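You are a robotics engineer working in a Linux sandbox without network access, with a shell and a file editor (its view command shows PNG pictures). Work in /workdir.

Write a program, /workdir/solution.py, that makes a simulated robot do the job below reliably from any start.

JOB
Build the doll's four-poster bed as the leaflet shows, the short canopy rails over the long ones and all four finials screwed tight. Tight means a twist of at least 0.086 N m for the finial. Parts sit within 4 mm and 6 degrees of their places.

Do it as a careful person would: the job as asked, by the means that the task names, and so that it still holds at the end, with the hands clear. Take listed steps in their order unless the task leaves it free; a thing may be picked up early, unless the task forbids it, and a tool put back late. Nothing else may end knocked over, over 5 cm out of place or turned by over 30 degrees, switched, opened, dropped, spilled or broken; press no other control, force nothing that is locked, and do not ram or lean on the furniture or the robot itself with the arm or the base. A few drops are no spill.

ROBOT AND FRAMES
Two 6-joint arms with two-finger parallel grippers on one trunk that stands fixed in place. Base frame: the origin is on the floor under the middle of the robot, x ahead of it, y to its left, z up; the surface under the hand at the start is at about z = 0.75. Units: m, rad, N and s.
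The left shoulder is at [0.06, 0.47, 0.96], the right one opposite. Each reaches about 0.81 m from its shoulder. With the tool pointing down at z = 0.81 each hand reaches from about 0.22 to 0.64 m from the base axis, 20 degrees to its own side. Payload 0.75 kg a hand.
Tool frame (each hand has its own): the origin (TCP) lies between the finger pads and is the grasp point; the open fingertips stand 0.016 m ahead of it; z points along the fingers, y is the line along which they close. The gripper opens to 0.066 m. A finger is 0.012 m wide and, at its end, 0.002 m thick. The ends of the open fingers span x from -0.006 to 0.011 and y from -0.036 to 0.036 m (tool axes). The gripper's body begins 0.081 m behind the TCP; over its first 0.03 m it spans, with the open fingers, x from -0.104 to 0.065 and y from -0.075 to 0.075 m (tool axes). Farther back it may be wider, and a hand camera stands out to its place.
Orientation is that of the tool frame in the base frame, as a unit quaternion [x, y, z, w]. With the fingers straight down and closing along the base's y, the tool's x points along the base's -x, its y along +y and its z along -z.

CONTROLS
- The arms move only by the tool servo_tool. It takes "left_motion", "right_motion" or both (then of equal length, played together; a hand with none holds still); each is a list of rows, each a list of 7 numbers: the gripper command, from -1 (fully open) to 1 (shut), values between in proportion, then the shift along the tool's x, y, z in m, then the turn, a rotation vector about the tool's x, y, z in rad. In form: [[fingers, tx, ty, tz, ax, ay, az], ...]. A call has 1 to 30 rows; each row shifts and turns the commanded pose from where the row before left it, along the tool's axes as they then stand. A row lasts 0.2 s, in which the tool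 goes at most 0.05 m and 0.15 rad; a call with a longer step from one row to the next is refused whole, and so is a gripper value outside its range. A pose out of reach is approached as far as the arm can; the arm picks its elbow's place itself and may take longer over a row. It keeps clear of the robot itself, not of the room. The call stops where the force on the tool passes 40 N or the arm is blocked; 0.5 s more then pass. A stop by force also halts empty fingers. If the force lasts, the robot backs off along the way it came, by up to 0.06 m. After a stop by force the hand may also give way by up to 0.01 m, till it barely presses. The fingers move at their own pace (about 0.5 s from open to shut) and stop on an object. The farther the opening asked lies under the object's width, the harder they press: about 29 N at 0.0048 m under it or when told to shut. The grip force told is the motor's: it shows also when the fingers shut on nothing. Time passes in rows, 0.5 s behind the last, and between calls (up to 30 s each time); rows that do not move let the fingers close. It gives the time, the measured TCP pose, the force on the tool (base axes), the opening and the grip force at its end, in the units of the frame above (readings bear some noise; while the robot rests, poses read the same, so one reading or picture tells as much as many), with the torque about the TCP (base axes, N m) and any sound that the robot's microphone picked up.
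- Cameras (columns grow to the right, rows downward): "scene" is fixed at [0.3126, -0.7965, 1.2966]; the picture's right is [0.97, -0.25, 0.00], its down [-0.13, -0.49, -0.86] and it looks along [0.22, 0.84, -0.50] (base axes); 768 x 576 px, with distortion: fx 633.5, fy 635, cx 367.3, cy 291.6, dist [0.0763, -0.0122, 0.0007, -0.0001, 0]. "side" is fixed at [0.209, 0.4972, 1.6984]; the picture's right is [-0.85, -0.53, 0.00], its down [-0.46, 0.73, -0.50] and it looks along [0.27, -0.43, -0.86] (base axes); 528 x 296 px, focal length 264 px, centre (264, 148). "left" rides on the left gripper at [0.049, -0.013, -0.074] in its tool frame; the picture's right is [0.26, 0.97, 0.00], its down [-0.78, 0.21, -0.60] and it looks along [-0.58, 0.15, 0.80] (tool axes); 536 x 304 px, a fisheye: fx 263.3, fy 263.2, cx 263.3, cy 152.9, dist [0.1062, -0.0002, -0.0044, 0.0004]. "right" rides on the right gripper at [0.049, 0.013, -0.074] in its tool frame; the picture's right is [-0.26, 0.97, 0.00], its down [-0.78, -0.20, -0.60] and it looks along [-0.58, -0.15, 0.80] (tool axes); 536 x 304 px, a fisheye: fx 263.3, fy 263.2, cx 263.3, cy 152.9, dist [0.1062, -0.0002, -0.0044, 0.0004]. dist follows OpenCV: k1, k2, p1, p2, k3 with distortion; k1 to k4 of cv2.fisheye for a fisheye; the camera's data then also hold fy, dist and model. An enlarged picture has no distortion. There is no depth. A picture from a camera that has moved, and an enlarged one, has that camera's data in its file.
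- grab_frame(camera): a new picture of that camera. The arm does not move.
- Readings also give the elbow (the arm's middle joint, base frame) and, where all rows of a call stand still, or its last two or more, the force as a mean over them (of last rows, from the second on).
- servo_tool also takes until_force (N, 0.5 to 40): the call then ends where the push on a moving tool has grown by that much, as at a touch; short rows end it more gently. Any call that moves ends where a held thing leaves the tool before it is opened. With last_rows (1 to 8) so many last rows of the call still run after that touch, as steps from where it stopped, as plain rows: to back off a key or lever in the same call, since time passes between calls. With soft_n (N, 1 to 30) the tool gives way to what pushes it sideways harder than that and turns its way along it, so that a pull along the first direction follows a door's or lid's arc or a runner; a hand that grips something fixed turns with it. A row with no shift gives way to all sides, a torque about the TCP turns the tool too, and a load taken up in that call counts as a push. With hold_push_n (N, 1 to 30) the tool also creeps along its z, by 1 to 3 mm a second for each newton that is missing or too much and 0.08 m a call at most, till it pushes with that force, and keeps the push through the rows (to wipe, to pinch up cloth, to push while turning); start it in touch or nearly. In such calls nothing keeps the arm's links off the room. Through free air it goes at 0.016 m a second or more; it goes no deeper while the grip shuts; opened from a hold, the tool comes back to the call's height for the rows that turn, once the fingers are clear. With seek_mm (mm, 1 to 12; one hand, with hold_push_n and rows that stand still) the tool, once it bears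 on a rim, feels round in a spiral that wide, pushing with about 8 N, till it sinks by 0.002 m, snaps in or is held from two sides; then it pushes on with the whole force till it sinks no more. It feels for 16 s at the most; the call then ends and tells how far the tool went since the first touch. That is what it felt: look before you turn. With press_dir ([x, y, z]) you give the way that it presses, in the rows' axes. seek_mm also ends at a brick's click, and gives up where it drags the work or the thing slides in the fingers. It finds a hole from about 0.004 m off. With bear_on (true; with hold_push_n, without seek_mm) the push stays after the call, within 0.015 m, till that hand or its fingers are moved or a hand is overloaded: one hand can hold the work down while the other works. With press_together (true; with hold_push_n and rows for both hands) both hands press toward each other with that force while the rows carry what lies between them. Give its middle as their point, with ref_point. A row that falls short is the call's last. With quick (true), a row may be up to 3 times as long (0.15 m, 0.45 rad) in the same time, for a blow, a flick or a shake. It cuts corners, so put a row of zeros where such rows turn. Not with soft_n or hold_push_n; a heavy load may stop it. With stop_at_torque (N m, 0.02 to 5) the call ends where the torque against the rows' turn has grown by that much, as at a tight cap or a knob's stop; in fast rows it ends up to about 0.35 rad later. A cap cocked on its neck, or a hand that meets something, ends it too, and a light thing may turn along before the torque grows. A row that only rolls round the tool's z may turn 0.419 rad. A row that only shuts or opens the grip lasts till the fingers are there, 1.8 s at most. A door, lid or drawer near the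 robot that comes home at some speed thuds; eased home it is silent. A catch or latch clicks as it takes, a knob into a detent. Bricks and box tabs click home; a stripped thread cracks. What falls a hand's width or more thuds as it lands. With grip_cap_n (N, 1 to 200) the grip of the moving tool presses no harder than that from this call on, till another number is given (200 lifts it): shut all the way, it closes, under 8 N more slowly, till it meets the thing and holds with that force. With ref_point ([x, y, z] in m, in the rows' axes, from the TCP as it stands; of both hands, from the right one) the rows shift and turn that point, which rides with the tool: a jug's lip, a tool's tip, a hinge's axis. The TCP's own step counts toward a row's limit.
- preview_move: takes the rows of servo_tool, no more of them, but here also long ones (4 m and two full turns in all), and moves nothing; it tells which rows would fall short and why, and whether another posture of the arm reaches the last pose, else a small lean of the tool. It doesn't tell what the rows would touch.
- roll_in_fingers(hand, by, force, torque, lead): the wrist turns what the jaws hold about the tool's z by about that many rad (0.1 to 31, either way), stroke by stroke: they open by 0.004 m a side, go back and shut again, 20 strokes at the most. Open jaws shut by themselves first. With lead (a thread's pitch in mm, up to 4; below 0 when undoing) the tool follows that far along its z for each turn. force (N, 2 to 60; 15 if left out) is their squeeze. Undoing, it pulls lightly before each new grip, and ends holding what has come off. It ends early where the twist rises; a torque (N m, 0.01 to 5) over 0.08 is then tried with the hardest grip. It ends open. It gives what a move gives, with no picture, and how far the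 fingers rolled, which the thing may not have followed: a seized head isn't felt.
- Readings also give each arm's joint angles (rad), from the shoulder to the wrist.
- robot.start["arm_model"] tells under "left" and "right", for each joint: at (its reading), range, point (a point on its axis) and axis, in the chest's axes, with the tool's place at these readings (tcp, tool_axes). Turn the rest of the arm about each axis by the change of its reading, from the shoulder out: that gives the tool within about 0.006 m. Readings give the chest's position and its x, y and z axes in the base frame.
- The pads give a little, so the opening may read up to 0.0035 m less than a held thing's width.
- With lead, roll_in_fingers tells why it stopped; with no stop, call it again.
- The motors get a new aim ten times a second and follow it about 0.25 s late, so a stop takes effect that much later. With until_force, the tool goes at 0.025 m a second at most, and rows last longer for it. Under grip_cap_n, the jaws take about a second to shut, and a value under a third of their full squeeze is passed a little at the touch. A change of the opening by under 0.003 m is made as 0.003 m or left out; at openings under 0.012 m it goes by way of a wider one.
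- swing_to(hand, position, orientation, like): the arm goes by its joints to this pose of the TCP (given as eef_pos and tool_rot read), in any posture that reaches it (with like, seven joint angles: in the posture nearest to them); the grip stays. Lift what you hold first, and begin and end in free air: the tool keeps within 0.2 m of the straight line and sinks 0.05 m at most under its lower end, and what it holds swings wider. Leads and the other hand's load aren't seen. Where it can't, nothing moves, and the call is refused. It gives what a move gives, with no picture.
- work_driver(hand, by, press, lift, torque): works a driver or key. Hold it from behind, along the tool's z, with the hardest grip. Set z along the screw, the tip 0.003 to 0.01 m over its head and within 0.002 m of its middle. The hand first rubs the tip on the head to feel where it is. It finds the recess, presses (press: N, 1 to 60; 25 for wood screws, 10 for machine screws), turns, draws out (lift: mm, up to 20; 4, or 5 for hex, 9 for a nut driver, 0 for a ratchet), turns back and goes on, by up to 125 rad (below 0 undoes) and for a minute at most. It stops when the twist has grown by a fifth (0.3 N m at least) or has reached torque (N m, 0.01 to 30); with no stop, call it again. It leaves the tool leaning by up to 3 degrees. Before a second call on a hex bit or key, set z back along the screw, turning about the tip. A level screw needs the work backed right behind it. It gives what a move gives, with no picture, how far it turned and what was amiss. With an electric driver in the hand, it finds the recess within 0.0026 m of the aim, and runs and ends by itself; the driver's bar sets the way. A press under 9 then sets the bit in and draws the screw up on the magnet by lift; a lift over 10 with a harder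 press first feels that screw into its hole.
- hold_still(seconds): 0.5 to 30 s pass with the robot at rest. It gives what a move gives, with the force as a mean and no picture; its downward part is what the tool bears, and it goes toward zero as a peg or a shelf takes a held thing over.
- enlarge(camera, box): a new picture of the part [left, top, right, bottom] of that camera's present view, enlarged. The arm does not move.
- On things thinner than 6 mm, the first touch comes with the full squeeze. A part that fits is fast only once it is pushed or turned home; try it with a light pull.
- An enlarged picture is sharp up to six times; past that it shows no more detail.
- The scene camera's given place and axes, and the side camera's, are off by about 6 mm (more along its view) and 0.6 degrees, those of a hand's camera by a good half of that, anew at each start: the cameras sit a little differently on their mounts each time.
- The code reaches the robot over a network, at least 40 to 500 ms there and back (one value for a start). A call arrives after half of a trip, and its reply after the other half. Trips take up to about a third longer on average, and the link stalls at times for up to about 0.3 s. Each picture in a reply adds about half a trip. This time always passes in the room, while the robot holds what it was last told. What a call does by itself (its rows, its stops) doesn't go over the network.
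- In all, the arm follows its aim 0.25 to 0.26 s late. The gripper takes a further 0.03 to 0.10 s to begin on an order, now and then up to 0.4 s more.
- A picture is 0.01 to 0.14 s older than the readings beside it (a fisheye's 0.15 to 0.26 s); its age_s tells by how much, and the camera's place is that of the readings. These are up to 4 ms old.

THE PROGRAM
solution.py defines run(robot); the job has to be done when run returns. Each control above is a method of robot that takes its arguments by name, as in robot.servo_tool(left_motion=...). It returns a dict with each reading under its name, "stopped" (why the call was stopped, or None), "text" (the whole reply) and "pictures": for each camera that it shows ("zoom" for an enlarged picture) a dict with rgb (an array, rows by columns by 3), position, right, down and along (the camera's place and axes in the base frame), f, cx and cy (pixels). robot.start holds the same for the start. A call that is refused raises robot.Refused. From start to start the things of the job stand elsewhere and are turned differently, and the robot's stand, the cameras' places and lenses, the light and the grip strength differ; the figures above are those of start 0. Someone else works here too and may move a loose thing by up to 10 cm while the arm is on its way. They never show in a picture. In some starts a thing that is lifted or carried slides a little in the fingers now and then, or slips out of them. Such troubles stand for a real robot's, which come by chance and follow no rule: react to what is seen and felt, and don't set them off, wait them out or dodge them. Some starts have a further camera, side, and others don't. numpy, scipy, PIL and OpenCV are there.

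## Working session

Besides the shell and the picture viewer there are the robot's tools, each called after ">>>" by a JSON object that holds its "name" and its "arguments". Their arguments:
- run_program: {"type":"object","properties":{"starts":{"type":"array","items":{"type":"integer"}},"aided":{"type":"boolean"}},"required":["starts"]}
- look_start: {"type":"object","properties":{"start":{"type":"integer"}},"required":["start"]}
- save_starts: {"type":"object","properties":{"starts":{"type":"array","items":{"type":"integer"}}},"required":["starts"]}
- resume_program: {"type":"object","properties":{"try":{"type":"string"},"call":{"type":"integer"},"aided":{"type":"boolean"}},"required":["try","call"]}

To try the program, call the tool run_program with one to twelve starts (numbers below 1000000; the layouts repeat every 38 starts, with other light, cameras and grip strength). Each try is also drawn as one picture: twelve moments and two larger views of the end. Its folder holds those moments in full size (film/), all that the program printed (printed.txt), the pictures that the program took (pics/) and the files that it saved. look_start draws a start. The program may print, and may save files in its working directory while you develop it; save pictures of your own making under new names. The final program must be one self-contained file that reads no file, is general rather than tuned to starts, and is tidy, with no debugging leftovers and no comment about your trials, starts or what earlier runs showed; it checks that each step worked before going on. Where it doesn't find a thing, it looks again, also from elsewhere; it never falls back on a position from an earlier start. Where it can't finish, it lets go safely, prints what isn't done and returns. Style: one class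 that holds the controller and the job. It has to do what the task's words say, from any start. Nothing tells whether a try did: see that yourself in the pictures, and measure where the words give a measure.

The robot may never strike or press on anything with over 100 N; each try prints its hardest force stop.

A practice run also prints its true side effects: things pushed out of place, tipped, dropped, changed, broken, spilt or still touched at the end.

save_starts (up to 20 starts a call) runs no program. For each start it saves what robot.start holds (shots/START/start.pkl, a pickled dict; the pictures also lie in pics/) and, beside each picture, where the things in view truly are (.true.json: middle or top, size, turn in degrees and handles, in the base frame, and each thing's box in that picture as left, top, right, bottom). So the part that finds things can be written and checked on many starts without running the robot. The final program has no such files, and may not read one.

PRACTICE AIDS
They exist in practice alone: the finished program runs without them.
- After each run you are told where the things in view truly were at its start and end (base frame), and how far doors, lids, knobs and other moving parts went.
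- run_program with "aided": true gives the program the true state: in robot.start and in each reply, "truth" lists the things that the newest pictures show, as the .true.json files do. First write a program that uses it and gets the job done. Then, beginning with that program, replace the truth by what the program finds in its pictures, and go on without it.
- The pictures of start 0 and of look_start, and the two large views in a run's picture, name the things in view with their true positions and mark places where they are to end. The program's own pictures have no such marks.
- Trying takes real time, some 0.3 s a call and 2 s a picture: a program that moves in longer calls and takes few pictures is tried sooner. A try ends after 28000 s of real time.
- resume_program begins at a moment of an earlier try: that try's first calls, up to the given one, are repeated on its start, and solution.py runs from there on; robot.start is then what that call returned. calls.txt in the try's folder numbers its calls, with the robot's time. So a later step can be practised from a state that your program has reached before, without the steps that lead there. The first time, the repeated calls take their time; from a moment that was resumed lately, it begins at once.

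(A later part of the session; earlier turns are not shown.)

```bash
cd /workdir && cat src/76_fitting.py src/77_screwing.py src/80_job.py src/90_run.py; cat dev/harness.py dev/job.py; cat tools/mk.sh
```

```text
    # ------------------------------------------------------------ fitting parts

    def supports(self, sort, seat):
        """What takes each end of a part in a seat: the frame, or the post that stands there."""
        posts = [thing for thing in self.family(self.frame) if thing.kind is POST and seat[2, 3] > STUD[2]]
        return [min(posts, key=lambda post: np.linalg.norm(post.place[:2, 3] - end[:2]), default=self.frame)
                for end in apply(seat, sort.ends)]

    def lean(self, sort, seat):
        """How far the studs for a part's ends stand to the side of their places."""
        return np.array([(apply(support.place, STUD) - end) * (1, 1, 0) * (support.kind is POST)
                         for support, end in zip(self.supports(sort, seat), apply(seat, sort.ends))])

    def offset(self, part, seat):
        """Where a part's ends are against what takes them, in the frame's axes."""
        ends = apply(inv(self.where(self.frame)) @ self.where(part), part.kind.ends)
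        return ends - apply(seat, part.kind.ends) - self.lean(part.kind, seat)

    def over(self, part, seat, height, aside=0):
        """The pose of the tool that holds a part at a height over its seat, its ends so far aside."""
        moves, levers = self.lean(part.kind, seat) + aside, part.kind.ends @ seat[:3, :3].T
        yaw = np.cross(levers, moves)[:, 2].sum() / ((levers ** 2).sum() + 1e-9)
        return self.where(self.frame) @ shift(*moves.mean(0) + height * EZ) @ seat @ turn(EZ, yaw) @ inv(part.place)

    def doubt_of_ends(self, part, seat):
        rates = [self.where(part)[:3, :3] @ adjoint(shift(*-end))[:3] @ self.relation(part, support)
                 for end, support in zip(part.kind.ends, self.supports(part.kind, seat))]
        return np.mean([r @ self.covariance @ r.T for r in rates], 0)

    def watch(self, arm, points, doubt):
        """Takes a hand where its camera best clears up a doubt (3 by 3) about the level position of some points."""
        q, eyes = self.viewpoints(arm, points.mean(0), (0.16, 0.4), (12, 65))
        other = self.other(arm)
        in_the_way, cost = self.balls(other, other.q, other.opening), 0.03 * np.abs(q - arm.q).max(1)
        screens = [thing for thing in self.things + self.keep_outs if thing is not other.load]
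        fingers = hand_balls(arm.side, WIDEST)[:2 * len(FINGER)]
        for point in points:
            sight, away = unit(eyes - point), np.linalg.norm(eyes - point, axis=1)
            line = np.pad(np.linspace(point, eyes, 25, axis=1), ((0, 0), (0, 0), (0, 1)))[:, 3:]
            hidden = (gap_between(line, in_the_way) < 0.008) | (self.cast(point, eyes - point, screens)[0] < 1)
            hidden |= gap_between(moved(inv(self.tool_at(arm, q)), line), fingers) < 0.006
            gained = (np.eye(3) - sight[:, :, None] * sight[:, None]) / (0.6 * MM * away[:, None, None]) ** 2
            left = np.linalg.inv(np.linalg.inv(doubt) + gained)
            cost += np.sqrt(left[:, 0, 0] + left[:, 1, 1]) / MM + hidden
        if len(q):
            self.travel(arm, q[cost.argmin()], WIDEST)

    def sight(self, arms, part):
        """Looks at a part's ends and at the bed round them, which may have moved; tells whether both show."""
        ends, before = apply(self.where(part), part.kind.ends), self.snapshot()
        bed = [thing for thing in self.family(self.frame) if thing is self.frame
               or thing is not part and distance(thing.kind.model, apply(inv(self.where(thing)), ends)).min() < 0.03]
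        views = self.inspect(arms, ends, bed + [part])
        if any(self.belied(views, [thing]) for thing in bed):
            quality, unmoved = self.agreement(views, bed), self.snapshot()
            self.restore(before)
            self.suspect(self.frame)
            for thing in bed + [part]:
                self.track(views, thing)
            if (self.agreement(views, bed) or 0) < quality + 0.05:
                self.restore(unmoved)
        return not (self.belied(views, bed) or self.belied(views, [part]))

    def verify(self, arms, part):
        if not self.sight(arms, part):
            raise RuntimeError(f'the {part.kind.name} or the bed is not where it should be')

    def jostled(self, part, seat):
        """Allows for what a touch between a part and its seat may have moved."""
        self.loosen(self.frame, (0.2, 0.2, 0, 0, 0, 1))
        for thing in [part] + [support for support in self.supports(part.kind, seat) if support.kind is POST]:
            self.suspect(thing, 0.001)

    def line_up(self, arm, seat, wanted):
        """Gauges a held part against its seat, from further sides till it is as sure as wanted; gives its offset."""
        part, arms = arm.load, [self.other(arm), arm]
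        for _ in range(2):
            if self.sight(arms, part) and np.trace(self.doubt_of_ends(part, seat)) < wanted ** 2:
                break
            ends = apply(self.where(part), part.kind.ends)
            ends[:, 2] = (self.where(self.frame) @ seat)[2, 3] + part.kind.entry + 0.006
            self.watch(self.other(arm), ends, self.doubt_of_ends(part, seat))
        else:
            self.verify(arms, part)
        return self.offset(part, seat)

    def lower(self, arm, seat, height, aside=0):
        """Lowers a held part toward a height over its seat; gives where its ends have got to."""
        self.glide(arm, self.over(arm.load, seat, height, aside), pace=0.002, free=False)
        self.jostled(arm.load, seat)
        return self.line_up(arm, seat, 0.9 * MM)

    def insert(self, arm, seat):
        """Lowers a held part into its seat; where it lands on the rim, it is lifted and lowered again."""
        part, entry, drift, planned = arm.load, arm.load.kind.entry, 0, arm.load.place
        self.travel(arm, self.reach(arm, self.over(part, seat, entry + HOVER)))
        self.jostled(part, seat)
        for attempt in range(20):
            if attempt % 5 == 0:
                self.line_up(arm, seat, 0.4 * MM / (1 + attempt))
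            slid = differ(inv(planned), inv(part.place), 0.006, 0.12)
            if slid and np.isinf(self.grip_costs(arm, part, self.over(part, seat, 0)[None], arm.opening, -MM)[0]):
                raise RuntimeError(f'the {part.kind.name} has slid in the fingers')
            self.glide(arm, self.over(part, seat, entry + 0.005, -drift), pace=0.003)
            offset = self.lower(arm, seat, entry - 0.005, -drift)
            if offset[:, 2].max() < entry - 0.0016:
                for height, slack in ((-0.003, 0), (-0.006, 0), (-0.01, entry / 6)):
                    if self.lower(arm, seat, height)[:, 2].max() < 0.0012 + slack:
                        return
            drift = 0.85 * drift + 0.3 * np.clip(offset, -0.003, 0.003) * (1, 1, 0)
            self.glide(arm, self.over(part, seat, entry + 0.01), pace=0.004)
        raise RuntimeError(f'the {part.kind.name} does not go into its place')

    # ------------------------------------------------------------ screwing finials

    def widest_stroke(self, finial):
        """The arm that can best turn a finial, and the poses of its tool, from the finial, through one stroke."""
        chosen, width, strokes = FINIAL.grips[:, 1, 1] > 0.99, FINIAL.widths[0], []
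        grips, counts = spins(NOTCHES)[:, None] @ FINIAL.grips[chosen], np.arange(NOTCHES)
        tools = self.where(self.frame) @ shift(*finial.place[:2, 3], CANOPY) @ grips
        for arm in self.arms:
            q = self.reach(arm, np.array([tools, shift(0, 0, 0.008) @ tools]))
            strain = (self.awkwardness(q) + 30 * np.maximum(0, 0.6 - q[..., 2])).max(0)
            free = np.isfinite(strain) & (q[0, ..., 4] > 0.35)
            free[free] = self.room(self.balls(arm, q[0][free], width + PLAY), [finial]) > 0
            costs = np.maximum.accumulate([np.roll(np.where(free, strain, np.inf), k, 0) for k in counts])
            costs += FINIAL.costs[chosen] + 100 / (counts[:, None, None] + 1)
            costs[:4] = costs[:, self.grip_costs(arm, finial, tools, width, 0) >= CRAMPED] = np.inf
            count, first, k = np.unravel_index(costs.argmin(), costs.shape)
            strokes.append((costs.min(), arm, grips[first - counts[:count + 1], k]))
        cost, arm, stroke = min(strokes, key=lambda entry: entry[0])
        if np.isinf(cost):
            raise RuntimeError('no hand has room to turn the finial')
        return arm, stroke

    def stroke(self, arm, finial, grips, squeeze, limits=(np.inf,)):
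        """Turns a finial in one stage for each limit, till the twist passes it, and comes back open; gives the twists.

        Without a squeeze the fingers stay open, so that the twists are only the joints' friction.
        """
        tools = self.where(self.frame) @ shift(*finial.place[:3, 3]) @ grips
        path, twists = self.reach(arm, tools), []
        if (np.clip(path, *FULL_RANGE) != path).any():
            raise RuntimeError('the finial has moved out of reach')
        self.settle(arm, tools[0], 1.2 * MM)
        for stage, limit in zip(np.array_split(np.arange(len(path)), len(limits)), limits):
            reply = self.drive(arm, path[stage], 0 if squeeze else None, free=False, wait=not twists, rest=0,
                               grip_cap_n=squeeze or UNCAPPED)
            twists.append(reply[f'{arm.name}_ft_torque'][2])
            if twists[-1] > limit or arm.opening < FINIAL.widths[0] - 3 * MM:
                break
        self.drive(arm, path[np.r_[stage[-1]:0:-2, 0]], FINIAL.widths[0] + PLAY, wait=1, grip_cap_n=UNCAPPED)
        if squeeze:
            x, y, z = finial.place[:3, 3] - EZ * PITCH * stage[-1] / NOTCHES
            self.reset(finial, self.frame, shift(x, y, max(z, CANOPY)), (1, 1, 0.3, 5, 5, 0))
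            self.loosen(self.frame, np.multiply((0.05, 0.05, 0, 0, 0, 0.3), squeeze))
            self.verify([arm], finial)
        return np.array(twists)

    def tighten(self, finial):
        """Runs a finial down in a light grip, then turns it in a firm one till it has borne the twist twice running."""
        self.finials.sort(key=lambda each: each is finial)  # after a setback the others get their turn first
        arm, grips = self.widest_stroke(finial)
        self.rest([self.other(arm)])
        start = self.where(self.frame) @ shift(*finial.place[:3, 3]) @ grips[0]
        self.travel(arm, self.reach(arm, start @ BACK), FINIAL.widths[0] + PLAY)
        self.verify([arm], finial)
        for _ in range(400 // len(grips)):
            left = int(NOTCHES * (finial.place[2, 3] - CANOPY) / PITCH)
            self.stroke(arm, finial, grips[:max(left, 0) + 10], LIGHT)
            if left + 10 < len(grips):
                break
        short, borne = grips[:9], 0
        friction = np.max([self.stroke(arm, finial, short, None, [np.inf] * (len(short) // 2)) for _ in range(2)], 0)
        for _ in range(10):
            twists = self.stroke(arm, finial, short, FIRM, friction + 2 * TIGHT)
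            borne = borne + 1 if (twists - friction[:len(twists)]).max() > 1.2 * TIGHT else 0
            if borne == 2:
                self.tight.append(finial)
                return self.glide(arm, self.where(arm.tool) @ BACK)
        raise RuntimeError('the finial does not come tight')

    # ------------------------------------------------------------ the job

    def sits(self, part, seat):
        """Whether a part is down in a seat; the canopy may sway with the posts."""
        place = inv(self.where(self.frame)) @ self.where(part)
        if np.linalg.norm((place - seat)[:3, 3]) > 0.02:
            return False
        seat = max(seat @ part.kind.alike, key=lambda each: each[:3, 0] @ place[:3, 0])
        offset, (*tilt, yaw) = self.offset(part, seat), rotvec(inv(seat) @ place)
        square = part.kind is FINIAL or np.hypot(*tilt) < 0.1 and abs(yaw) < 0.2
        sway = 0.011 if seat[2, 3] > STUD[2] else 0.003
        return square and np.abs(offset[:, :2]).max() < sway and -0.008 < offset[:, 2].max() < 0.003

    def occupant(self, sort, seat):
        """The part that has been left sitting in a seat, or None."""
        return next((part for part in self.family(self.frame) if part.kind is sort and self.sits(part, seat)), None)

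    def is_seated(self, part):
        return any(sort is part.kind and self.sits(part, seat) for sort, seat in STEPS)

    def is_open(self, sort, seat):
        """Whether a seat is empty, and no later part on the same posts stands for it being filled."""
        ends = apply(seat, sort.ends)[:, :2]
        later = [(other, above) for other, above in STEPS
                 if above[2, 3] > seat[2, 3] and cdist(ends, apply(above, other.ends)[:, :2]).min() < MM]
        return not any(self.occupant(*step) for step in [(sort, seat)] + later)

    def install(self, sort, seat):
        """Does one step of the leaflet, and sees that the part sits."""
        for arm in self.arms:
            if arm.load and arm.load.kind is not sort:
                self.put_aside(arm)
        parts = [part for part in self.things if part.kind is sort and (self.holder(part) or not self.is_seated(part))]
        if all(map(self.is_lost, parts)):
            self.hidden.clear()
            raise RuntimeError(f'no {sort.name} is to be seen')
        arm, seat = self.fetch([part for part in parts if not self.is_lost(part)], seat @ sort.alike)
        part = arm.load
        self.insert(arm, seat)
        self.let_go(arm, self.frame)
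        self.verify(self.arms, part)
        if not self.sits(part, seat):
            raise RuntimeError(f'the {sort.name} does not sit in its place')

    def withdraw(self, arm):
        """Takes a hand back from where something went wrong; a part that already sits in a seat stays there."""
        if arm.load:
            self.set_fingers(arm, 0)
            if arm.opening < EMPTY:
                self.lose(arm.load)
                arm.load = None
            elif self.is_seated(arm.load):
                self.let_go(arm, self.frame)
        if arm.grip == 0 and not arm.load:
            self.release(arm)
        elif self.clearance(arm, arm.q, arm.opening) < 0.008:
            tool = self.where(arm.tool)
            clear = shift(0, 0, arm.load.kind.entry + HOVER) @ tool if arm.load else tool @ BACK
            self.attempt('draw a hand back', self.glide, arm, clear, 0.006)

    def check_load(self, arm):
        """Sees how a part lies in the fingers; if it can't be made out, it is put down and looked for there."""
        part = arm.load
        for _ in range(2):
            self.suspect(part, 2)
            views = self.inspect([arm], self.where(arm.tool)[:3, 3], [part], 0.08)
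            if not self.belied(views, [part]):
                return
        self.put_aside(arm)
        self.lose(part)

    def recover(self):
        """After a setback: takes the hands away, the freer one first, and finds out where everything is now."""
        for arm in sorted(self.arms, key=lambda arm: bool(arm.load) - self.room(self.balls(arm, arm.q, arm.opening))):
            self.withdraw(arm)
            self.rest([arm])
        for arm in self.arms:
            if arm.load:
                self.check_load(arm)
        self.review()

    def check(self):
        """Looks the finished bed over and takes the hands away."""
        self.review()
        self.rest()
        if len(self.tasks()) > 1:
            raise RuntimeError('not every part shows in its place')
        self.checked = True

    def tasks(self):
        """What is still to do, in order, as (words, method, arguments)."""
        if not self.surveyed:
            return [('find the kit and build the bed', self.survey, ())]
        lost = [thing for thing in self.things if self.is_lost(thing) and thing not in self.hidden]
        return ([(f'find a {thing.kind.name}', self.search, (thing,)) for thing in lost]
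                + [(f'fit a {step[0].name}', self.install, step) for step in STEPS if self.is_open(*step)]
                + [('tighten a finial', self.tighten, (finial,)) for finial in self.finials if finial not in self.tight]
                + [('check the finished bed', self.check, ())] * (not self.checked))

    def build(self):
        """Works through the tasks; a setback is answered by a fresh look and a new try."""
        setbacks, shaken = [], False
        while (tasks := self.tasks()) and len(setbacks) < 25 and setbacks.count(len(tasks)) < 6:
            words, method, arguments = ('recover', self.recover, ()) if shaken else tasks[0]
            shaken = not self.attempt(words, method, *arguments)
            if shaken:
                setbacks.append(len(tasks))
                self.shunned += [arm.q for arm in self.arms]
            elif method in (self.install, self.tighten):
                self.shunned.clear()
        if tasks:
            for arm in self.arms:
                self.attempt('withdraw', self.withdraw, arm)
                if arm.load:
                    self.attempt('let go', self.put_aside, arm)
            self.attempt('take the hands away', self.rest)
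            print('Not done:', '; '.join(words for words, _, _ in tasks))

    def attempt(self, words, method, *arguments):
        try:
            method(*arguments)
        except (RuntimeError, ValueError, self.robot.Refused) as trouble:
            print(f'Setback while trying to {words}: {trouble}')
            return False
        return True


def run(robot):
    BedBuilder(robot).build()


# ================================================================ development harness
import pickle, time, io, os, sys, traceback
cv2.setNumThreads(1)
try:
    import threadpoolctl; threadpoolctl.threadpool_limits(1)
except Exception: pass
np.set_printoptions(precision=1, suppress=True, linewidth=200)
KINDS = {k.name: k for k in [FRAME, POST, FINIAL, HEADBOARD, FOOTBOARD, SLAT, LONG_RAIL, SHORT_RAIL, ROBOT_STAND, LEAFLET] + TRAYS}
class Pk(pickle.Pickler):
    def persistent_id(self, o):
        if isinstance(o, Record) and KINDS.get(getattr(o, 'name', None)) is o: return o.name
class Un(pickle.Unpickler):
    def persistent_load(self, n): return KINDS[n]
class Spy:
    def __init__(s, robot): s.r = robot; s.start = robot.start; s.Refused = robot.Refused; s.n = 0; s.truth = {}; s.f = open('replies.pkl', 'wb'); s.last = robot.start
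    def __getattr__(s, name):
        def call(**k):
            r = getattr(s.r, name)(**k); s.n += 1; s.last = r
            pickle.dump((s.n, name, k, {a: b for a, b in r.items() if a not in ('pictures', 'truth', 'text')} | {'truth': [(t['name'], t['centre'], t['yaw'], t['tilt']) for t in r.get('truth') or []] if name == 'enlarge' else None}), s.f); s.f.flush()
            if r.get('truth'): s.truth = r['truth']
            pass
            for l in r['text'].split('\n'):
                if not l.startswith(('left_', 'right_', 'chest', 'clock')) and 'joints allow' not in l and name != 'enlarge': print('#%d' % s.n, 'TEXT', l[:300], file=open('log.txt', 'a'))
            return r
        return call
def desc(k, n):
    g = k.grips[n]; p = apply(g, [.003, 0, 0]) * 1e3; return '(%d,%d,%d t%d w%d)' % (*p.round(), round(np.degrees(np.arccos(-g[2, 2]))), k.spans[n] * 1e3)
class Dev(BedBuilder):
    def __init__(self, robot, state=None):
        os.makedirs('st', exist_ok=True); os.makedirs('ov', exist_ok=True)
        if state is None: super().__init__(Spy(robot))
        else:
            self.__dict__.update(Un(open(state, 'rb')).load()); self.__dict__.pop('floor', 0); self.__dict__.setdefault('shunned', []); self.bases = [self.frame] + self.trays
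            if robot is not None: self.robot = Spy(robot); self.read(robot.start)
            else: self.robot = Record(n=0, truth={})
    def dump(self, name, **more):
        Pk(open('st/%s.pkl' % name, 'wb')).dump({**{k: v for k, v in vars(self).items() if k not in ('robot', 'fits')}, **more})
    def say(self, *a): print('#%d' % self.robot.n, *a, flush=True, file=open('log.txt', 'a') if isinstance(self.robot, Spy) else sys.stdout)
    def develop(self, arm, picture):
        if isinstance(self.robot, Spy): self.dump('v%04d' % self.robot.n, shot=(arm.name, {**picture, 'rgb': cv2.imencode('.jpg', picture['rgb'], [cv2.IMWRITE_JPEG_QUALITY, 97, cv2.IMWRITE_JPEG_SAMPLING_FACTOR, cv2.IMWRITE_JPEG_SAMPLING_FACTOR_444])[1]}))
        view = super().develop(arm, picture); view.n = self.robot.n; view.arm = arm
        view.canvas = cv2.resize(picture['rgb'][..., ::-1], None, fx=2, fy=2, interpolation=cv2.INTER_CUBIC)
        m = cv2.resize((view.arm_depth < 5).astype(np.uint8), view.canvas.shape[1::-1], interpolation=cv2.INTER_NEAREST)
        cv2.drawContours(view.canvas, cv2.findContours(m, cv2.RETR_LIST, cv2.CHAIN_APPROX_NONE)[0], -1, (255, 0, 255), 1)
        cv2.imwrite('ov/%04d.jpg' % view.n, view.canvas)
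        return view
    def match(self, view, thing, *a):
        fit = super().match(view, thing, *a)
        if fit: fit.view, fit.thing = view, thing; self.__dict__.setdefault('fits', []).append(fit); del self.fits[:-40]
        return fit
    def paint(self, fit, used, tell=True):
        if getattr(self, 'quiet', False): return
        for u, w in zip(fit.marks.pixel, fit.matched):
            c = ((0, 255, 0) if w > 0.3 else (255, 255, 0)) if used else (0, 0, 255)
            cv2.circle(fit.view.canvas, tuple(np.rint(((u + 0.5) * 2 - 0.5) * 4).astype(int)), 6, c, -1, cv2.LINE_AA, 2)
        cv2.imwrite('ov/%04d.jpg' % fit.view.n, fit.view.canvas)
        mid = adjoint(shift(*-fit.thing.kind.model.middle)) @ fit.step
        if tell: self.say('   see' if used else '   REJ', fit.view.arm.name[0], fit.thing.kind.name, fit.thing.number, 'n%d q%.2f s%.1f' % (len(fit.matched), fit.quality, fit.surprise), mid * 1e3)
    def learn(self, rates, information, pull):
        for fit in getattr(self, 'fits', []):
            if fit.information is information: self.paint(fit, True)
        super().learn(rates, information, pull)
    def observe(self, view, thing):
        fit = super().observe(view, thing)
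        if fit and fit.quality <= CREDIBLE: self.paint(fit, False)
        return fit
    def track(self, views, thing):
        self.quiet, self.trail, was, t = True, [], thing.place, time.process_time()
        q = super().track(views, thing); self.quiet = False; each = []
        for v in views:
            m = self.marks(v, [thing], 5)
            if len(m.pixel) >= 12:
                f = fine_step(v, m, self.looseness(thing, (0.1, 0.1, 0.1, 1, 1, 1)), np.zeros(6), 1); f.view, f.thing = v, thing
                self.paint(f, q and q > CREDIBLE, False); each.append('%s%d:%d/%.2f' % (v.arm.name[0], v.n, len(m.pixel), f.quality))
        if q is not None: self.say('   trk' if q > CREDIBLE else '   LOST', thing.kind.name, thing.number, 'q%.2f' % q, *each, 'h%d' % len(self.trail), adjoint(shift(*-thing.kind.model.middle)) @ twist(inv(was) @ thing.place) * 1e3, *(['%.2f' % x for x in self.trail] if len(self.trail) > 1 else []))
        return q
    def agreement(self, *a):
        q = super().agreement(*a); self.__dict__.setdefault('trail', []).append(q or 0); return q
    def refit(self, views, part, guess):
        fit = super().refit(views, part, guess); m = part.kind.model.middle
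        self.say('   refit', len(views), part.kind.name, apply(guess, m) * 1e3, '->', apply(fit.place, m) * 1e3, np.degrees(rotvec(fit.place)), 'p%.2f q%.2f c%.1f' % (fit.proof, self.agreement(views, [part]) or 0, self.crowding(part) * 1e3)); return fit
    def lose(self, thing): self.say('LOSE', thing.kind.name, thing.number, self.where(thing)[:3, 3] * 1e3); super().lose(thing)
    def find(self, part, *a):
        r = super().find(part, *a); self.say('FOUND' if r else 'notfound', part.kind.name, part.number, apply(self.where(part), part.kind.model.middle) * 1e3, 'up', self.where(part)[2, :3] * 100); return r
    def pick(self, arm, part, n): self.say('pick', arm.name, part.number, desc(part.kind, n)); super().pick(arm, part, n)
    def hand_over(self, g, t, part, n, place): self.say('over', t.name, desc(part.kind, n), place[:3, 3] * 1e3); super().hand_over(g, t, part, n, place)
    def clasp(self, arm, part, n):
        try: super().clasp(arm, part, n)
        finally: self.say('clasp', arm.name, 'opening %.1f of %.1f' % (arm.opening * 1e3, part.kind.spans[n] * 1e3))
    def shove(self, part): super().shove(part); self.say('SHOVE', self.is_lost(part))
    def lower(self, arm, seat, height, aside=0):
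        part = arm.load; before = self.offset(part, seat).ravel() * 1e3; o = super().lower(arm, seat, height, aside)
        self.say('lower %.0f' % (height * 1e3), before, '->', o.ravel() * 1e3, 'sd', np.sqrt(np.diag(self.doubt_of_ends(part, seat))) * 1e4, 'aside', np.ravel(aside) * 1e3); return o
    def drive(self, arm, *a, **k):
        r = super().drive(arm, *a, **k)
        if getattr(self, 'felt', None) is not None and k.get('free') is False and 'grip_cap_n' in k: self.felt.append('%.2f/%.1f' % (r[arm.name + '_ft_torque'][2], arm.opening * 1e3))
        return r
    def stroke(self, arm, finial, grips, squeeze, *a):
        self.felt = []
        try: return super().stroke(arm, finial, grips, squeeze, *a)
        finally: self.say('stroke', arm.name[0], len(grips), 't%.0f' % np.degrees(np.arccos(-grips[0][2, 2])), 'N%s' % squeeze, *self.felt, finial.place[:3, 3] * 1e3, *['yaw %d' % t['yaw'] for t in self.robot.truth if t['name'] == 'finial' and np.linalg.norm(t['centre'] - self.where(finial)[:3, 3]) < 0.04], 'bed', self.frame.place[:2, 3] * 1e3)
    def install(self, sort, seat):
        super().install(sort, seat)
        part = min((t for t in self.family(self.frame) if t.kind is sort), key=lambda t: np.linalg.norm(t.place[:3, 3] - seat[:3, 3]))
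        self.say('DONE', min((twist(inv(s) @ part.place) for s in seat @ sort.alike), key=np.linalg.norm) * 1e3)
    def attempt(self, words, method, *a):
        self.count = getattr(self, 'count', -1) + 1; self.dump('task%02d' % self.count)
        k = next((str(k) for k, s in enumerate(STEPS) if len(a) == 2 and s[1] is a[1]), words[:2] + str(getattr(a[0], 'number', '') if a else ''))
        self.say('=== STEP', k, 'task%02d' % self.count, words, 'cpu %.0f' % time.process_time(), time.strftime('%X'))
        def call():
            try: method(*a)
            except Exception as e:
                self.say('MISHAP', repr(e), '/'.join(f.name for f in traceback.extract_tb(e.__traceback__)[1:])); raise
        if os.path.exists('/workdir/dev/STOP') or self.count >= getattr(self, 'until', 99): raise KeyError('stop')
        return super().attempt(words, call)
    def report(self):
        sd = np.sqrt(np.diag(self.covariance)) * 1e3
        for a in self.arms: self.say(a.name, 'dq', a.offsets * 1e3, sd[a.joints.states], 'cam', twist(inv(CAMERA_MOUNTS[a.name]) @ a.camera.place) * 1e3, sd[a.camera.states], 'base', twist(shift(*-a.shoulder) @ a.base.place) * 1e3)
        for t in self.things: self.say(t.number, t.kind.name, apply(self.where(t), t.kind.model.middle) * 1e3, np.degrees(rotvec(self.where(t))), 'rel', twist(t.place) * 1e3)
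def run(robot):
    import json
    cfg = json.load(open('/workdir/dev/cfg.json')); t = time.process_time()
    d = Dev(robot, cfg.get('state')); d.until = cfg.get('until', 99)
    try: d.build()
    except Exception: traceback.print_exc(file=sys.stdout)
    d.report(); d.dump('end'); d.say('cpu', time.process_time() - t)
#!/bin/sh
# tools/mk.sh [dev/script.py]  -> solution.py (final if no script)
cd /workdir
if [ -n "$1" ]; then cat $(ls src/*.py | grep -v 90_run) dev/harness.py "$@" > solution.py; else cat src/*.py > solution.py; fi
cat $(ls src/*.py | grep -v 90_run) dev/harness.py > tools/lib.py
python3 -m py_compile solution.py && wc -l solution.py
```

```bash
cd /workdir && ls runs | tail -30; du -sh runs/* | sort -h | tail -15; ls runs/033_start20 ; ls runs/033_start20/pics | wc -l; ls runs/033_start20/pics | head -8; tail -3 runs/033_start20/calls.txt; grep -h "cpu" runs/032_start90/log.txt | tail -3; cat dev/cfg.json; stat -c '%y %n' runs/033_start20/pics/* | sed -n '1p;$p'
```

```text
029_start54
029_start55
029_start56
029_start57
030_start76
030_start77
030_start78
030_start79
030_start80
030_start81
031_start82
031_start83
031_start84
031_start85
031_start86
031_start87
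032_start88
032_start89
032_start90
032_start91
032_start92
032_start93
033_start20
033_start21
033_start22
033_start23
033_start24
033_start25
034_start4
035_start21
35M	runs/004_start5
35M	runs/004_start9
89M	runs/033_start21
173M	runs/033_start20
180M	runs/033_start24
185M	runs/033_start23
196M	runs/033_start22
211M	runs/033_start25
294M	runs/032_start90
314M	runs/032_start88
316M	runs/032_start91
317M	runs/032_start89
333M	runs/032_start93
339M	runs/032_start92
637M	runs/031_start86
calls.txt
film
film.png
pics
printed.txt
solution.py
910
000_left.json
000_left.png
000_right.json
000_right.png
000_scene.json
000_scene.png
000_side.json
000_side.png
1174 2486.4 s enlarge
1175 2490.1 s servo_tool
1176 2492.9 s servo_tool
#1094 === STEP ti29 task23 tighten a finial cpu 215 00:30:10
#1168 === STEP ch task24 check the finished bed cpu 223 00:37:45
#1177 cpu 224.189023453
{"until":99,"odds":{"slat":0.3,"headboard":0.5,"footboard":0.5,"post":0.2,"long rail":0.3,"short rail":0.4,"finial":0.5}}
1970-01-01 00:00:00.000000000 +0000 runs/033_start20/pics/000_left.json
1970-01-01 00:00:00.000000000 +0000 runs/033_start20/pics/985_zoom.png
```

```bash
cd /workdir && cat src/10_geom.py src/15_arm.py
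```

```text
"""Builds the doll's four-poster bed with two arms.

The kit is found by fitting its shapes to the pictures of the hand cameras. Each part is carried over its seat,
lined up while the other hand's camera watches, lowered and seen to sit. Last, the finials are turned till they
bear the twist that is asked for.
"""
import itertools
from types import SimpleNamespace as Record

import cv2
import numpy as np
from scipy.linalg import block_diag
from scipy.optimize import least_squares
from scipy.spatial import ConvexHull
from scipy.spatial.distance import cdist
from scipy.spatial.transform import Rotation

MM = 0.001
EX, EY, EZ = np.eye(3)


# ---------------------------------------------------------------- rigid motions

def unit(v):
    return v / np.maximum(np.linalg.norm(v, axis=-1, keepdims=True), 1e-12)


def rot(vector):
    """Rotation matrix of a rotation vector."""
    return cv2.Rodrigues(np.asarray(vector, float))[0]


def rotvec(R):
    """Rotation vector of a rotation matrix or pose."""
    v = np.array([R[2, 1] - R[1, 2], R[0, 2] - R[2, 0], R[1, 0] - R[0, 1]]) / 2
    sin, cos = np.linalg.norm(v), (R[0, 0] + R[1, 1] + R[2, 2] - 1) / 2
    if cos < -0.99:
        return cv2.Rodrigues(np.ascontiguousarray(R[:3, :3]))[0].ravel()
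    return v if sin < 1e-9 else v * np.arctan2(sin, cos) / sin


def pose(R=None, p=(0, 0, 0)):
    T = np.eye(4)
    T[:3, 3] = p
    if R is not None:
        T[:3, :3] = R
    return T


def shift(x, y, z):
    return pose(None, (x, y, z))


def turn(axis, angle):
    """Pose of a turn about an axis; many angles give many poses."""
    K = pose(skew(axis)) - np.diag([0, 0, 0, 1])
    angle = np.asarray(angle)[..., None, None]
    return np.eye(4) + np.sin(angle) * K + (1 - np.cos(angle)) * (K @ K)


def inv(T):
    result = np.zeros_like(T)
    result[..., :3, :3] = np.swapaxes(T[..., :3, :3], -1, -2)
    result[..., :3, 3:] = -result[..., :3, :3] @ T[..., :3, 3:]
    result[..., 3, 3] = 1
    return result


def apply(T, points):
    return np.asarray(points) @ np.swapaxes(T[..., :3, :3], -1, -2) + (T[:3, 3] if T.ndim == 2 else T[..., None, :3, 3])


def skew(v):
    return np.array([[0, -v[2], v[1]], [v[2], 0, -v[0]], [-v[1], v[0], 0]])


def nudge(step):
    """Pose of a small shift and turn."""
    return pose(rot(step[3:]), step[:3])


def twist(T):
    """The shift and turn that make up a pose."""
    return np.r_[T[:3, 3], rotvec(T)]


def differ(a, b, far, angle):
    """Whether two poses lie farther apart than a distance or an angle."""
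    return np.linalg.norm(twist(inv(a) @ b) / np.repeat((far, angle), 3)) > 1


def adjoint(T):
    """Carries a small shift and turn from the axes of T into the axes that T is given in."""
    R = T[:3, :3]
    return np.block([[R, skew(T[:3, 3]) @ R], [np.zeros((3, 3)), R]])


# ---------------------------------------------------------------- shapes (built in mm)

def solid(corners, material):
    """A convex piece, as its corners and its bounding planes."""
    corners = np.asarray(corners, float) * MM
    planes = np.unique(ConvexHull(corners).equations.round(7), axis=0)
    return Record(corners=corners, planes=planes, material=material)


def edge(a, b, normal_a, normal_b):
    """Samples of a sharp edge: point, tangent and the normals of its two faces."""
    a, b = np.asarray(a, float), np.asarray(b, float)
    count = max(1, int(np.linalg.norm(b - a) / 1.2))
    points = a + np.outer((np.arange(count) + 0.5) / count, b - a)
    return np.c_[points * MM, np.tile(np.r_[unit(b - a), normal_a, normal_b], (count, 1))]


def box(centre, size):
    return np.array([np.subtract(centre, np.divide(size, 2)), np.add(centre, np.divide(size, 2))])


def slab(x, y, length, width, bottom, top):
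    return box((x, y, (bottom + top) / 2), (length, width, top - bottom))


def carve(block, cut):
    """The boxes that remain of a box when another is cut out of it."""
    if np.any(np.minimum(block[1], cut[1]) <= np.maximum(block[0], cut[0])):
        return [block]
    rest, block = [], block.copy()
    for axis, side in itertools.product((2, 0, 1), (0, 1)):
        if block[0, axis] < cut[side, axis] < block[1, axis]:
            rest.append(block.copy())
            rest[-1][1 - side, axis] = block[side, axis] = cut[side, axis]
    return rest


def blocks(material, boxes, cuts=()):
    """A piece made of upright boxes, less the boxes cut out of them."""
    for cut in cuts:
        boxes = [rest for block in boxes for rest in carve(block, cut)]
    bounds = np.array(boxes)
    edges = []
    for axis in range(3):
        u, v = np.eye(3)[(axis + 1) % 3], np.eye(3)[(axis + 2) % 3]
        w, stops = np.eye(3)[axis], np.unique(bounds[:, :, axis].round(5))
        lines = {(round(b[i] @ u, 5), round(b[j] @ v, 5)) for b in boxes for i in (0, 1) for j in (0, 1)}
        quarters = np.array([(1, 1), (1, -1), (-1, 1), (-1, -1)])
        for a, b in sorted(lines):
            foot = a * u + b * v
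            probes = foot + np.outer((stops[1:] + stops[:-1]) / 2, w)[:, None] + 0.001 * quarters @ [u, v]
            probes = probes[:, :, None]
            filled = ((probes > bounds[:, 0]) & (probes < bounds[:, 1])).all(-1).any(-1)
            for pattern, run in itertools.groupby(range(len(filled)), lambda k: tuple(filled[k])):
                if sum(pattern) == 1:
                    run, (su, sv) = list(run), -quarters[np.argmax(pattern)]
                    edges.append(edge(foot + stops[run[0]] * w, foot + stops[run[-1] + 1] * w, su * u, sv * v))
    solids = [solid(list(itertools.product(*block.T)), material) for block in boxes]
    return Record(solids=solids, edges=edges, flanks=[])


def plate(material, contour, thickness, pieces=(slice(None),)):
    """A board: its contour runs anticlockwise in y and z and falls into convex pieces; its thickness lies along x."""
    ring, half = np.array([(0, y, z) for y, z in contour], float), EX * thickness / 2
    normals = unit(np.cross(np.roll(ring, -1, 0) - ring, EX))
    edges = [edge(a + side * half, b + side * half, normal, side * EX)
             for a, b, normal in zip(ring, np.roll(ring, -1, 0), normals) for side in (1, -1)]
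    edges += [edge(a - half, a + half, before, after)
              for a, before, after in zip(ring, np.roll(normals, 1, 0), normals)
              if before @ after < 0.8 and np.cross(before, after)[0] > 0]
    solids = [solid(np.r_[ring[k] + half, ring[k] - half], material) for k in pieces]
    return Record(solids=solids, edges=edges, flanks=[])


def circle(x, z, radius, normal_a, normal_b):
    """Samples of a round edge about an upright axis; its normals are given as (outward, upward)."""
    angle = np.linspace(0, 2 * np.pi, max(24, int(5 * radius)), endpoint=False)
    out = np.c_[np.cos(angle), np.sin(angle), 0 * angle]
    return np.c_[(out * radius + (x, 0, z)) * MM, np.cross(EZ, out),
                 out * normal_a[0] + EZ * normal_a[1], out * normal_b[0] + EZ * normal_b[1]]


def turned(material, profile, rims=()):
    """A piece turned about z from (height, radius) pairs; rims are the pairs that show as edges."""
    profile = np.array(profile, float)
    angle = np.linspace(0, 2 * np.pi, 12, endpoint=False)
    rings = [np.c_[radius * np.cos(angle), radius * np.sin(angle), z + 0 * angle] for z, radius in profile]
    tapers = np.diff(profile[:, 1]) / np.diff(profile[:, 0])
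    necks = [0, *np.flatnonzero(np.diff(tapers) > 0) + 1, len(tapers)]
    normals, flanks = [(0, -1), *unit(np.c_[np.ones(len(tapers)), -tapers]), (0, 1)], []
    for a, b, taper in zip(profile, profile[1:], tapers):
        count = max(1, int((b - a)[0] / 1.2))
        flanks.append(np.c_[(a + np.outer((np.arange(count) + 0.5) / count, b - a)) * MM, np.full(count, taper)])
    return Record(solids=[solid(np.vstack(rings[a:b + 1]), material) for a, b in zip(necks, necks[1:])], flanks=flanks,
                  edges=[circle(0, *profile[k], normals[:-1][k], normals[1:][k]) for k in rims])


def shape(*pieces, marks=(), rounding=0.0):
    """Joins pieces, and further edges, into the model of one thing."""
    solids = [s for piece in pieces for s in piece.solids]
    edges = [e for piece in pieces for e in piece.edges] + list(marks)
    flanks = [f for piece in pieces for f in piece.flanks]
    lines = np.repeat(np.arange(len(edges) + 2 * len(flanks)), [len(e) for e in edges + flanks + flanks])
    edges, flanks = np.vstack(edges), np.vstack(flanks + [np.zeros((0, 3))])
    corners = np.vstack([s.corners for s in solids])
    return Record(
        bounds=np.array([corners.min(0), corners.max(0)]), middle=(corners.min(0) + corners.max(0)) / 2,
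        planes=np.vstack([s.planes for s in solids]).astype(np.float32),
        firsts=np.cumsum([0] + [len(s.planes) for s in solids[:-1]]),
        materials=np.array([s.material for s in solids]), boxes=np.array([len(s.planes) == 6 for s in solids]),
        balls=np.r_[edges[::6, :4] * (1, 1, 1, 0), np.pad(flanks[::4, :2], ((0, 0), (2, 0)))],
        corners=corners, edges=edges, flanks=flanks, lines=lines, rounding=rounding * MM)


def outline(model, eye):
    """Points, tangents and line numbers of the edges and silhouettes that face an eye (model's axes)."""
    point, tangent, normal_a, normal_b = np.hsplit(model.edges, 4)
    sight, outward = unit(eye - point), normal_a + normal_b
    facing = np.array([(sight * normal_a).sum(1), (sight * normal_b).sum(1)])
    sideways = unit(np.cross(sight, tangent))
    sideways *= np.sign((sideways * outward).sum(1, keepdims=True))
    seen_at = np.where(facing.min(0)[:, None] > 0, unit(outward), sideways)
    flatness = (normal_a * normal_b).sum(1)
    points, tangents = [point + (np.abs(flatness[:, None]) < 0.1) * model.rounding * (seen_at - outward)], [tangent]
    keep = [np.where((flatness > 0.7) & (flatness < 0.999), facing.prod(0) < 0, facing.max(0) > 0.05)]
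    z, radius, slope = model.flanks.T
    cos = (radius + slope * (eye[2] - z)) / max(np.hypot(eye[0], eye[1]), 1e-9)
    for side in (1, -1):
        angle = np.arctan2(eye[1], eye[0]) + side * np.arccos(np.clip(cos, -1, 1))
        out = np.c_[np.cos(angle), np.sin(angle), 0 * angle]
        points.append(out * radius[:, None] + np.outer(z, EZ))
        tangents.append(unit(out * slope[:, None] + EZ))
        keep.append(np.abs(cos) < 0.98)
    keep = np.concatenate(keep)
    return np.vstack(points)[keep], np.vstack(tangents)[keep], model.lines[keep]


def batches(chosen, size=4000):
    """The numbers of the chosen entries, a batch at a time."""
    numbers = np.flatnonzero(chosen)
    return [numbers[first:first + size] for first in range(0, len(numbers), size)]


def trace(model, eye, rays):
    """How far along each ray (in its own lengths) the model is first hit, and the material there."""
    depth, material = np.full(len(rays), np.inf), np.zeros(len(rays), int)
    steps = (model.bounds[:, None] - eye) / np.where(rays == 0, 1e-12, rays)
    for near in batches(np.maximum(steps.min(0).max(1), 0) < steps.max(0).min(1)):
        normals = model.planes[:, :3]
        rate = normals @ rays[near].T.astype(np.float32) + np.float32(1e-12)
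        at = -(normals @ eye + model.planes[:, 3]).astype(np.float32)[:, None] / rate
        enter = np.maximum.reduceat(np.where(rate < 0, at, 0), model.firsts)
        leave = np.minimum.reduceat(np.where(rate > 0, at, 1e9), model.firsts)
        enter[enter >= leave] = np.inf
        depth[near], material[near] = enter.min(0), model.materials[enter.argmin(0)]
    return depth, material


def distance(model, points, within=0.06):
    """About how far points lie outside the model (below zero inside it)."""
    result = np.linalg.norm(np.maximum(0, np.maximum(model.bounds[0] - points, points - model.bounds[1])), axis=1)
    for near in batches(result < within):
        height = model.planes[:, :3] @ points[near].T.astype(np.float32) + model.planes[:, 3:]
        beyond = np.maximum.reduceat(height, model.firsts)
        diagonal = np.sqrt(np.add.reduceat(np.maximum(height, 0) ** 2, model.firsts))
        exact = np.where(model.boxes[:, None] & (beyond > 0), diagonal, beyond).min(0)
        result[near] = np.where(result[near] > 0, np.maximum(exact, result[near]), exact)
    return result


# ---------------------------------------------------------------- the arms

SHOULDER = np.array([0.06, 0.47, 0.96])
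ELBOW_OFFSET, LINK, HAND = 0.05955, 0.3, 0.1997
UPPER_ARM = np.hypot(ELBOW_OFFSET, LINK)
JOINTS = [(EZ, pose()), (EY, pose()), (EY, shift(ELBOW_OFFSET, 0, LINK) @ turn(EY, -np.pi / 2)),
          (EX, shift(LINK, 0, 0)), (EY, pose()), (EX, pose())]
FLANGE = shift(HAND, 0, 0) @ turn(EY, np.pi / 2)
JOINT_RANGE = np.array([(-2.0, -1.7, 0.43, -2.95, 0.2, -2.95), (2.0, 1.17, 2.5, 2.95, 2.1, 2.95)])
EASY_RANGE, FULL_RANGE = JOINT_RANGE + [[0.12], [-0.05]], JOINT_RANGE + [[-0.08], [0.04]]
ARM_MASSES, LINK_WEIGHT = ((1, (0.02, 0, 0.2)), (2, (0.17, 0, 0)), (6, (0, 0, -0.115))), 7.5
RESTING_LEAD = np.array([0, -7, -9, 0, -3, 0]) / 1000  # of the command, at the start and after a stop
READING_NOISE = np.repeat([0.0001, 0.001], 3)
POSTURE_NOISE = np.repeat([0.0002, 0.0013], 3)  # the part of the tool's error that is new in each posture
WIDEST = 0.066
CAMERA_MOUNTS = {'left': nudge(np.array([48.75, -12.75, -74.54, -543.8, -418.4, 1264.5]) / 1000),
                 'right': nudge(np.array([47.8, 13.36, -73.84, -447.9, -582.5, 1759.1]) / 1000)}


def links(q):
    """Poses of the six links and of the tool, from the shoulder, for one set of joint angles or many."""
    poses = [pose()]
    for k, (axis, offset) in enumerate(JOINTS):
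        poses.append(poses[-1] @ offset @ turn(axis, q[..., k]))
    return poses[1:] + [poses[-1] @ FLANGE]


def screws(q):
    """The shift and turn of the tool, in its own axes, that each joint makes."""
    *poses, tool = links(q)
    return np.array([adjoint(inv(tool) @ T)[:, 3:] @ axis for T, (axis, _) in zip(poses, JOINTS)]).T


def joint_angles(tool):
    """Joint angles for poses of the tool from the shoulder, with the elbow up; stretched where out of reach."""
    wrist = tool @ inv(FLANGE)
    x, y, z = np.moveaxis(wrist[..., :3, 3], -1, 0)
    waist, rise, span = np.arctan2(y, x), np.arctan2(z, np.hypot(x, y)), np.sqrt(x * x + y * y + z * z)
    above = np.arccos(np.clip((UPPER_ARM ** 2 + span ** 2 - LINK ** 2) / (2 * UPPER_ARM * span), -1, 1))
    below = np.arccos(np.clip((LINK ** 2 + span ** 2 - UPPER_ARM ** 2) / (2 * LINK * span), -1, 1))
    shoulder, pitch = np.pi / 2 - rise - above - np.arctan2(ELBOW_OFFSET, LINK), below - rise
    M = turn(EY, -pitch) @ turn(EZ, -waist) @ wrist
    return np.stack([waist, shoulder, pitch - shoulder + np.pi / 2, np.arctan2(M[..., 1, 0], -M[..., 2, 0]),
                     np.arccos(np.clip(M[..., 0, 0], -1, 1)), np.arctan2(M[..., 0, 1], M[..., 0, 2])], -1)


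def strides(start, end):
    """Shifts and turns of the tool, each short enough for a row, that take the joints straight to new angles."""
    for count in itertools.count(2):
        tools = links(np.linspace(start, end, count))[-1]
        steps = np.array([twist(step) for step in inv(tools[:-1]) @ tools[1:]])
        if (np.linalg.norm(steps.reshape(-1, 2, 3), axis=2) < (0.046, 0.138)).all():
            return steps.tolist()


def outreach(q):
    """How far the wrist is from the upright axis of the first joint."""
    return ELBOW_OFFSET * np.cos(q[..., 1]) + LINK * (np.sin(q[..., 1]) + np.sin(q[..., 1] + q[..., 2]))


def dead_band(q):
    """How far each joint's command must lead it, downward and upward, against its load and its friction."""
    poses, torques = links(q), np.zeros(6)
    for link, centre in ARM_MASSES:
        for k in range(min(link, 5) + 1):
            lever = apply(poses[link], centre) - poses[k][:3, 3]
            torques[k] -= LINK_WEIGHT * np.cross(poses[k][:3, :3] @ JOINTS[k][0], lever)[2]
    sag = torques * (0, -2.9, -1.48, -8.42, -4.37, 0)
    friction = (2.44, 8.57, 6.71, 2.26, 3.77, 2.82) + np.abs(torques) * (0, 1.55, 0, 0, 0, 0)
    return np.array([sag - friction, sag + friction]) / 1000


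def rods(*segments):
    """Balls (x, y, z, radius) strung between pairs of balls that are given in mm."""
    balls = []
    for a, b in np.array(segments, float):
        part, length = 0, max(np.linalg.norm(b[:3] - a[:3]), 1e-6)
        while part < 1 - 0.3 * b[3] / length:
            balls.append(a + (b - a) * part)
            part += 1.1 * balls[-1][3] / length
        balls.append(b)
    return np.array(balls) * MM


FINGER = rods([(0.5, 1.8, 14.7, 2), (-24, 10, -50, 10.5)], [(7, 1.8, 14.7, 2), (14, 6.5, -24, 7)],
              [(20, 8.5, -36, 9), (18, 11, -54, 12)], [(3, 4.5, -4, 5), (-2, 13, -52, 13.5)],
              [(-9, 12, -70, 16), (9, 12, -70, 16)], [(19, 13, -36, 7), (22, 20, -50, 8.5)])
PALM = rods([(-15, -60, -97, 21), (-15, 60, -97, 21)], [(7, -60, -97, 21), (7, 60, -97, 21)],
            [(-99, -10, -110, 16), (-45, -10, -127, 16)], [(-99, 10, -110, 16), (-45, 10, -127, 16)],
            [(-5, 0, -135, 37), (-5, 0, -200, 37)])
HAND_CAMERA = rods([(50, -13, -84, 17), (30, -13, -98, 13)])
ARM_BALLS = {1: rods([(0, 0, 225, 45), (0, 0, 300, 45)]), 2: rods([(0, 0, 0, 50), (270, 0, 0, 36)])}


def hand_balls(side, opening):
    """Balls that fill a hand, in its tool's axes; side is 1 for the left hand and -1 for the right."""
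    shut = np.r_[FINGER, FINGER * (1, -1, 1, 1), PALM, HAND_CAMERA * (1, side, 1, 1)]
    slide = np.zeros_like(shut)
    slide[:2 * len(FINGER), 1] = np.repeat([0.5, -0.5], len(FINGER))
    return shut + np.multiply.outer(opening, slide)


def moved(T, balls):
    centres = apply(T, balls[..., :3])
    return np.concatenate([centres, np.broadcast_to(balls[..., 3:], centres.shape[:-1] + (1,))], -1)


def gap_between(balls, others):
    """The least gap between each of many sets of balls and one further set."""
    a, b = balls[..., :3], others[:, :3]
    squares = (a * a).sum(-1)[..., None] + (b * b).sum(-1) - 2 * a @ b.T
    return ((np.sqrt(np.abs(squares)) - others[:, 3]).min(-1) - balls[..., 3]).min(-1)
```

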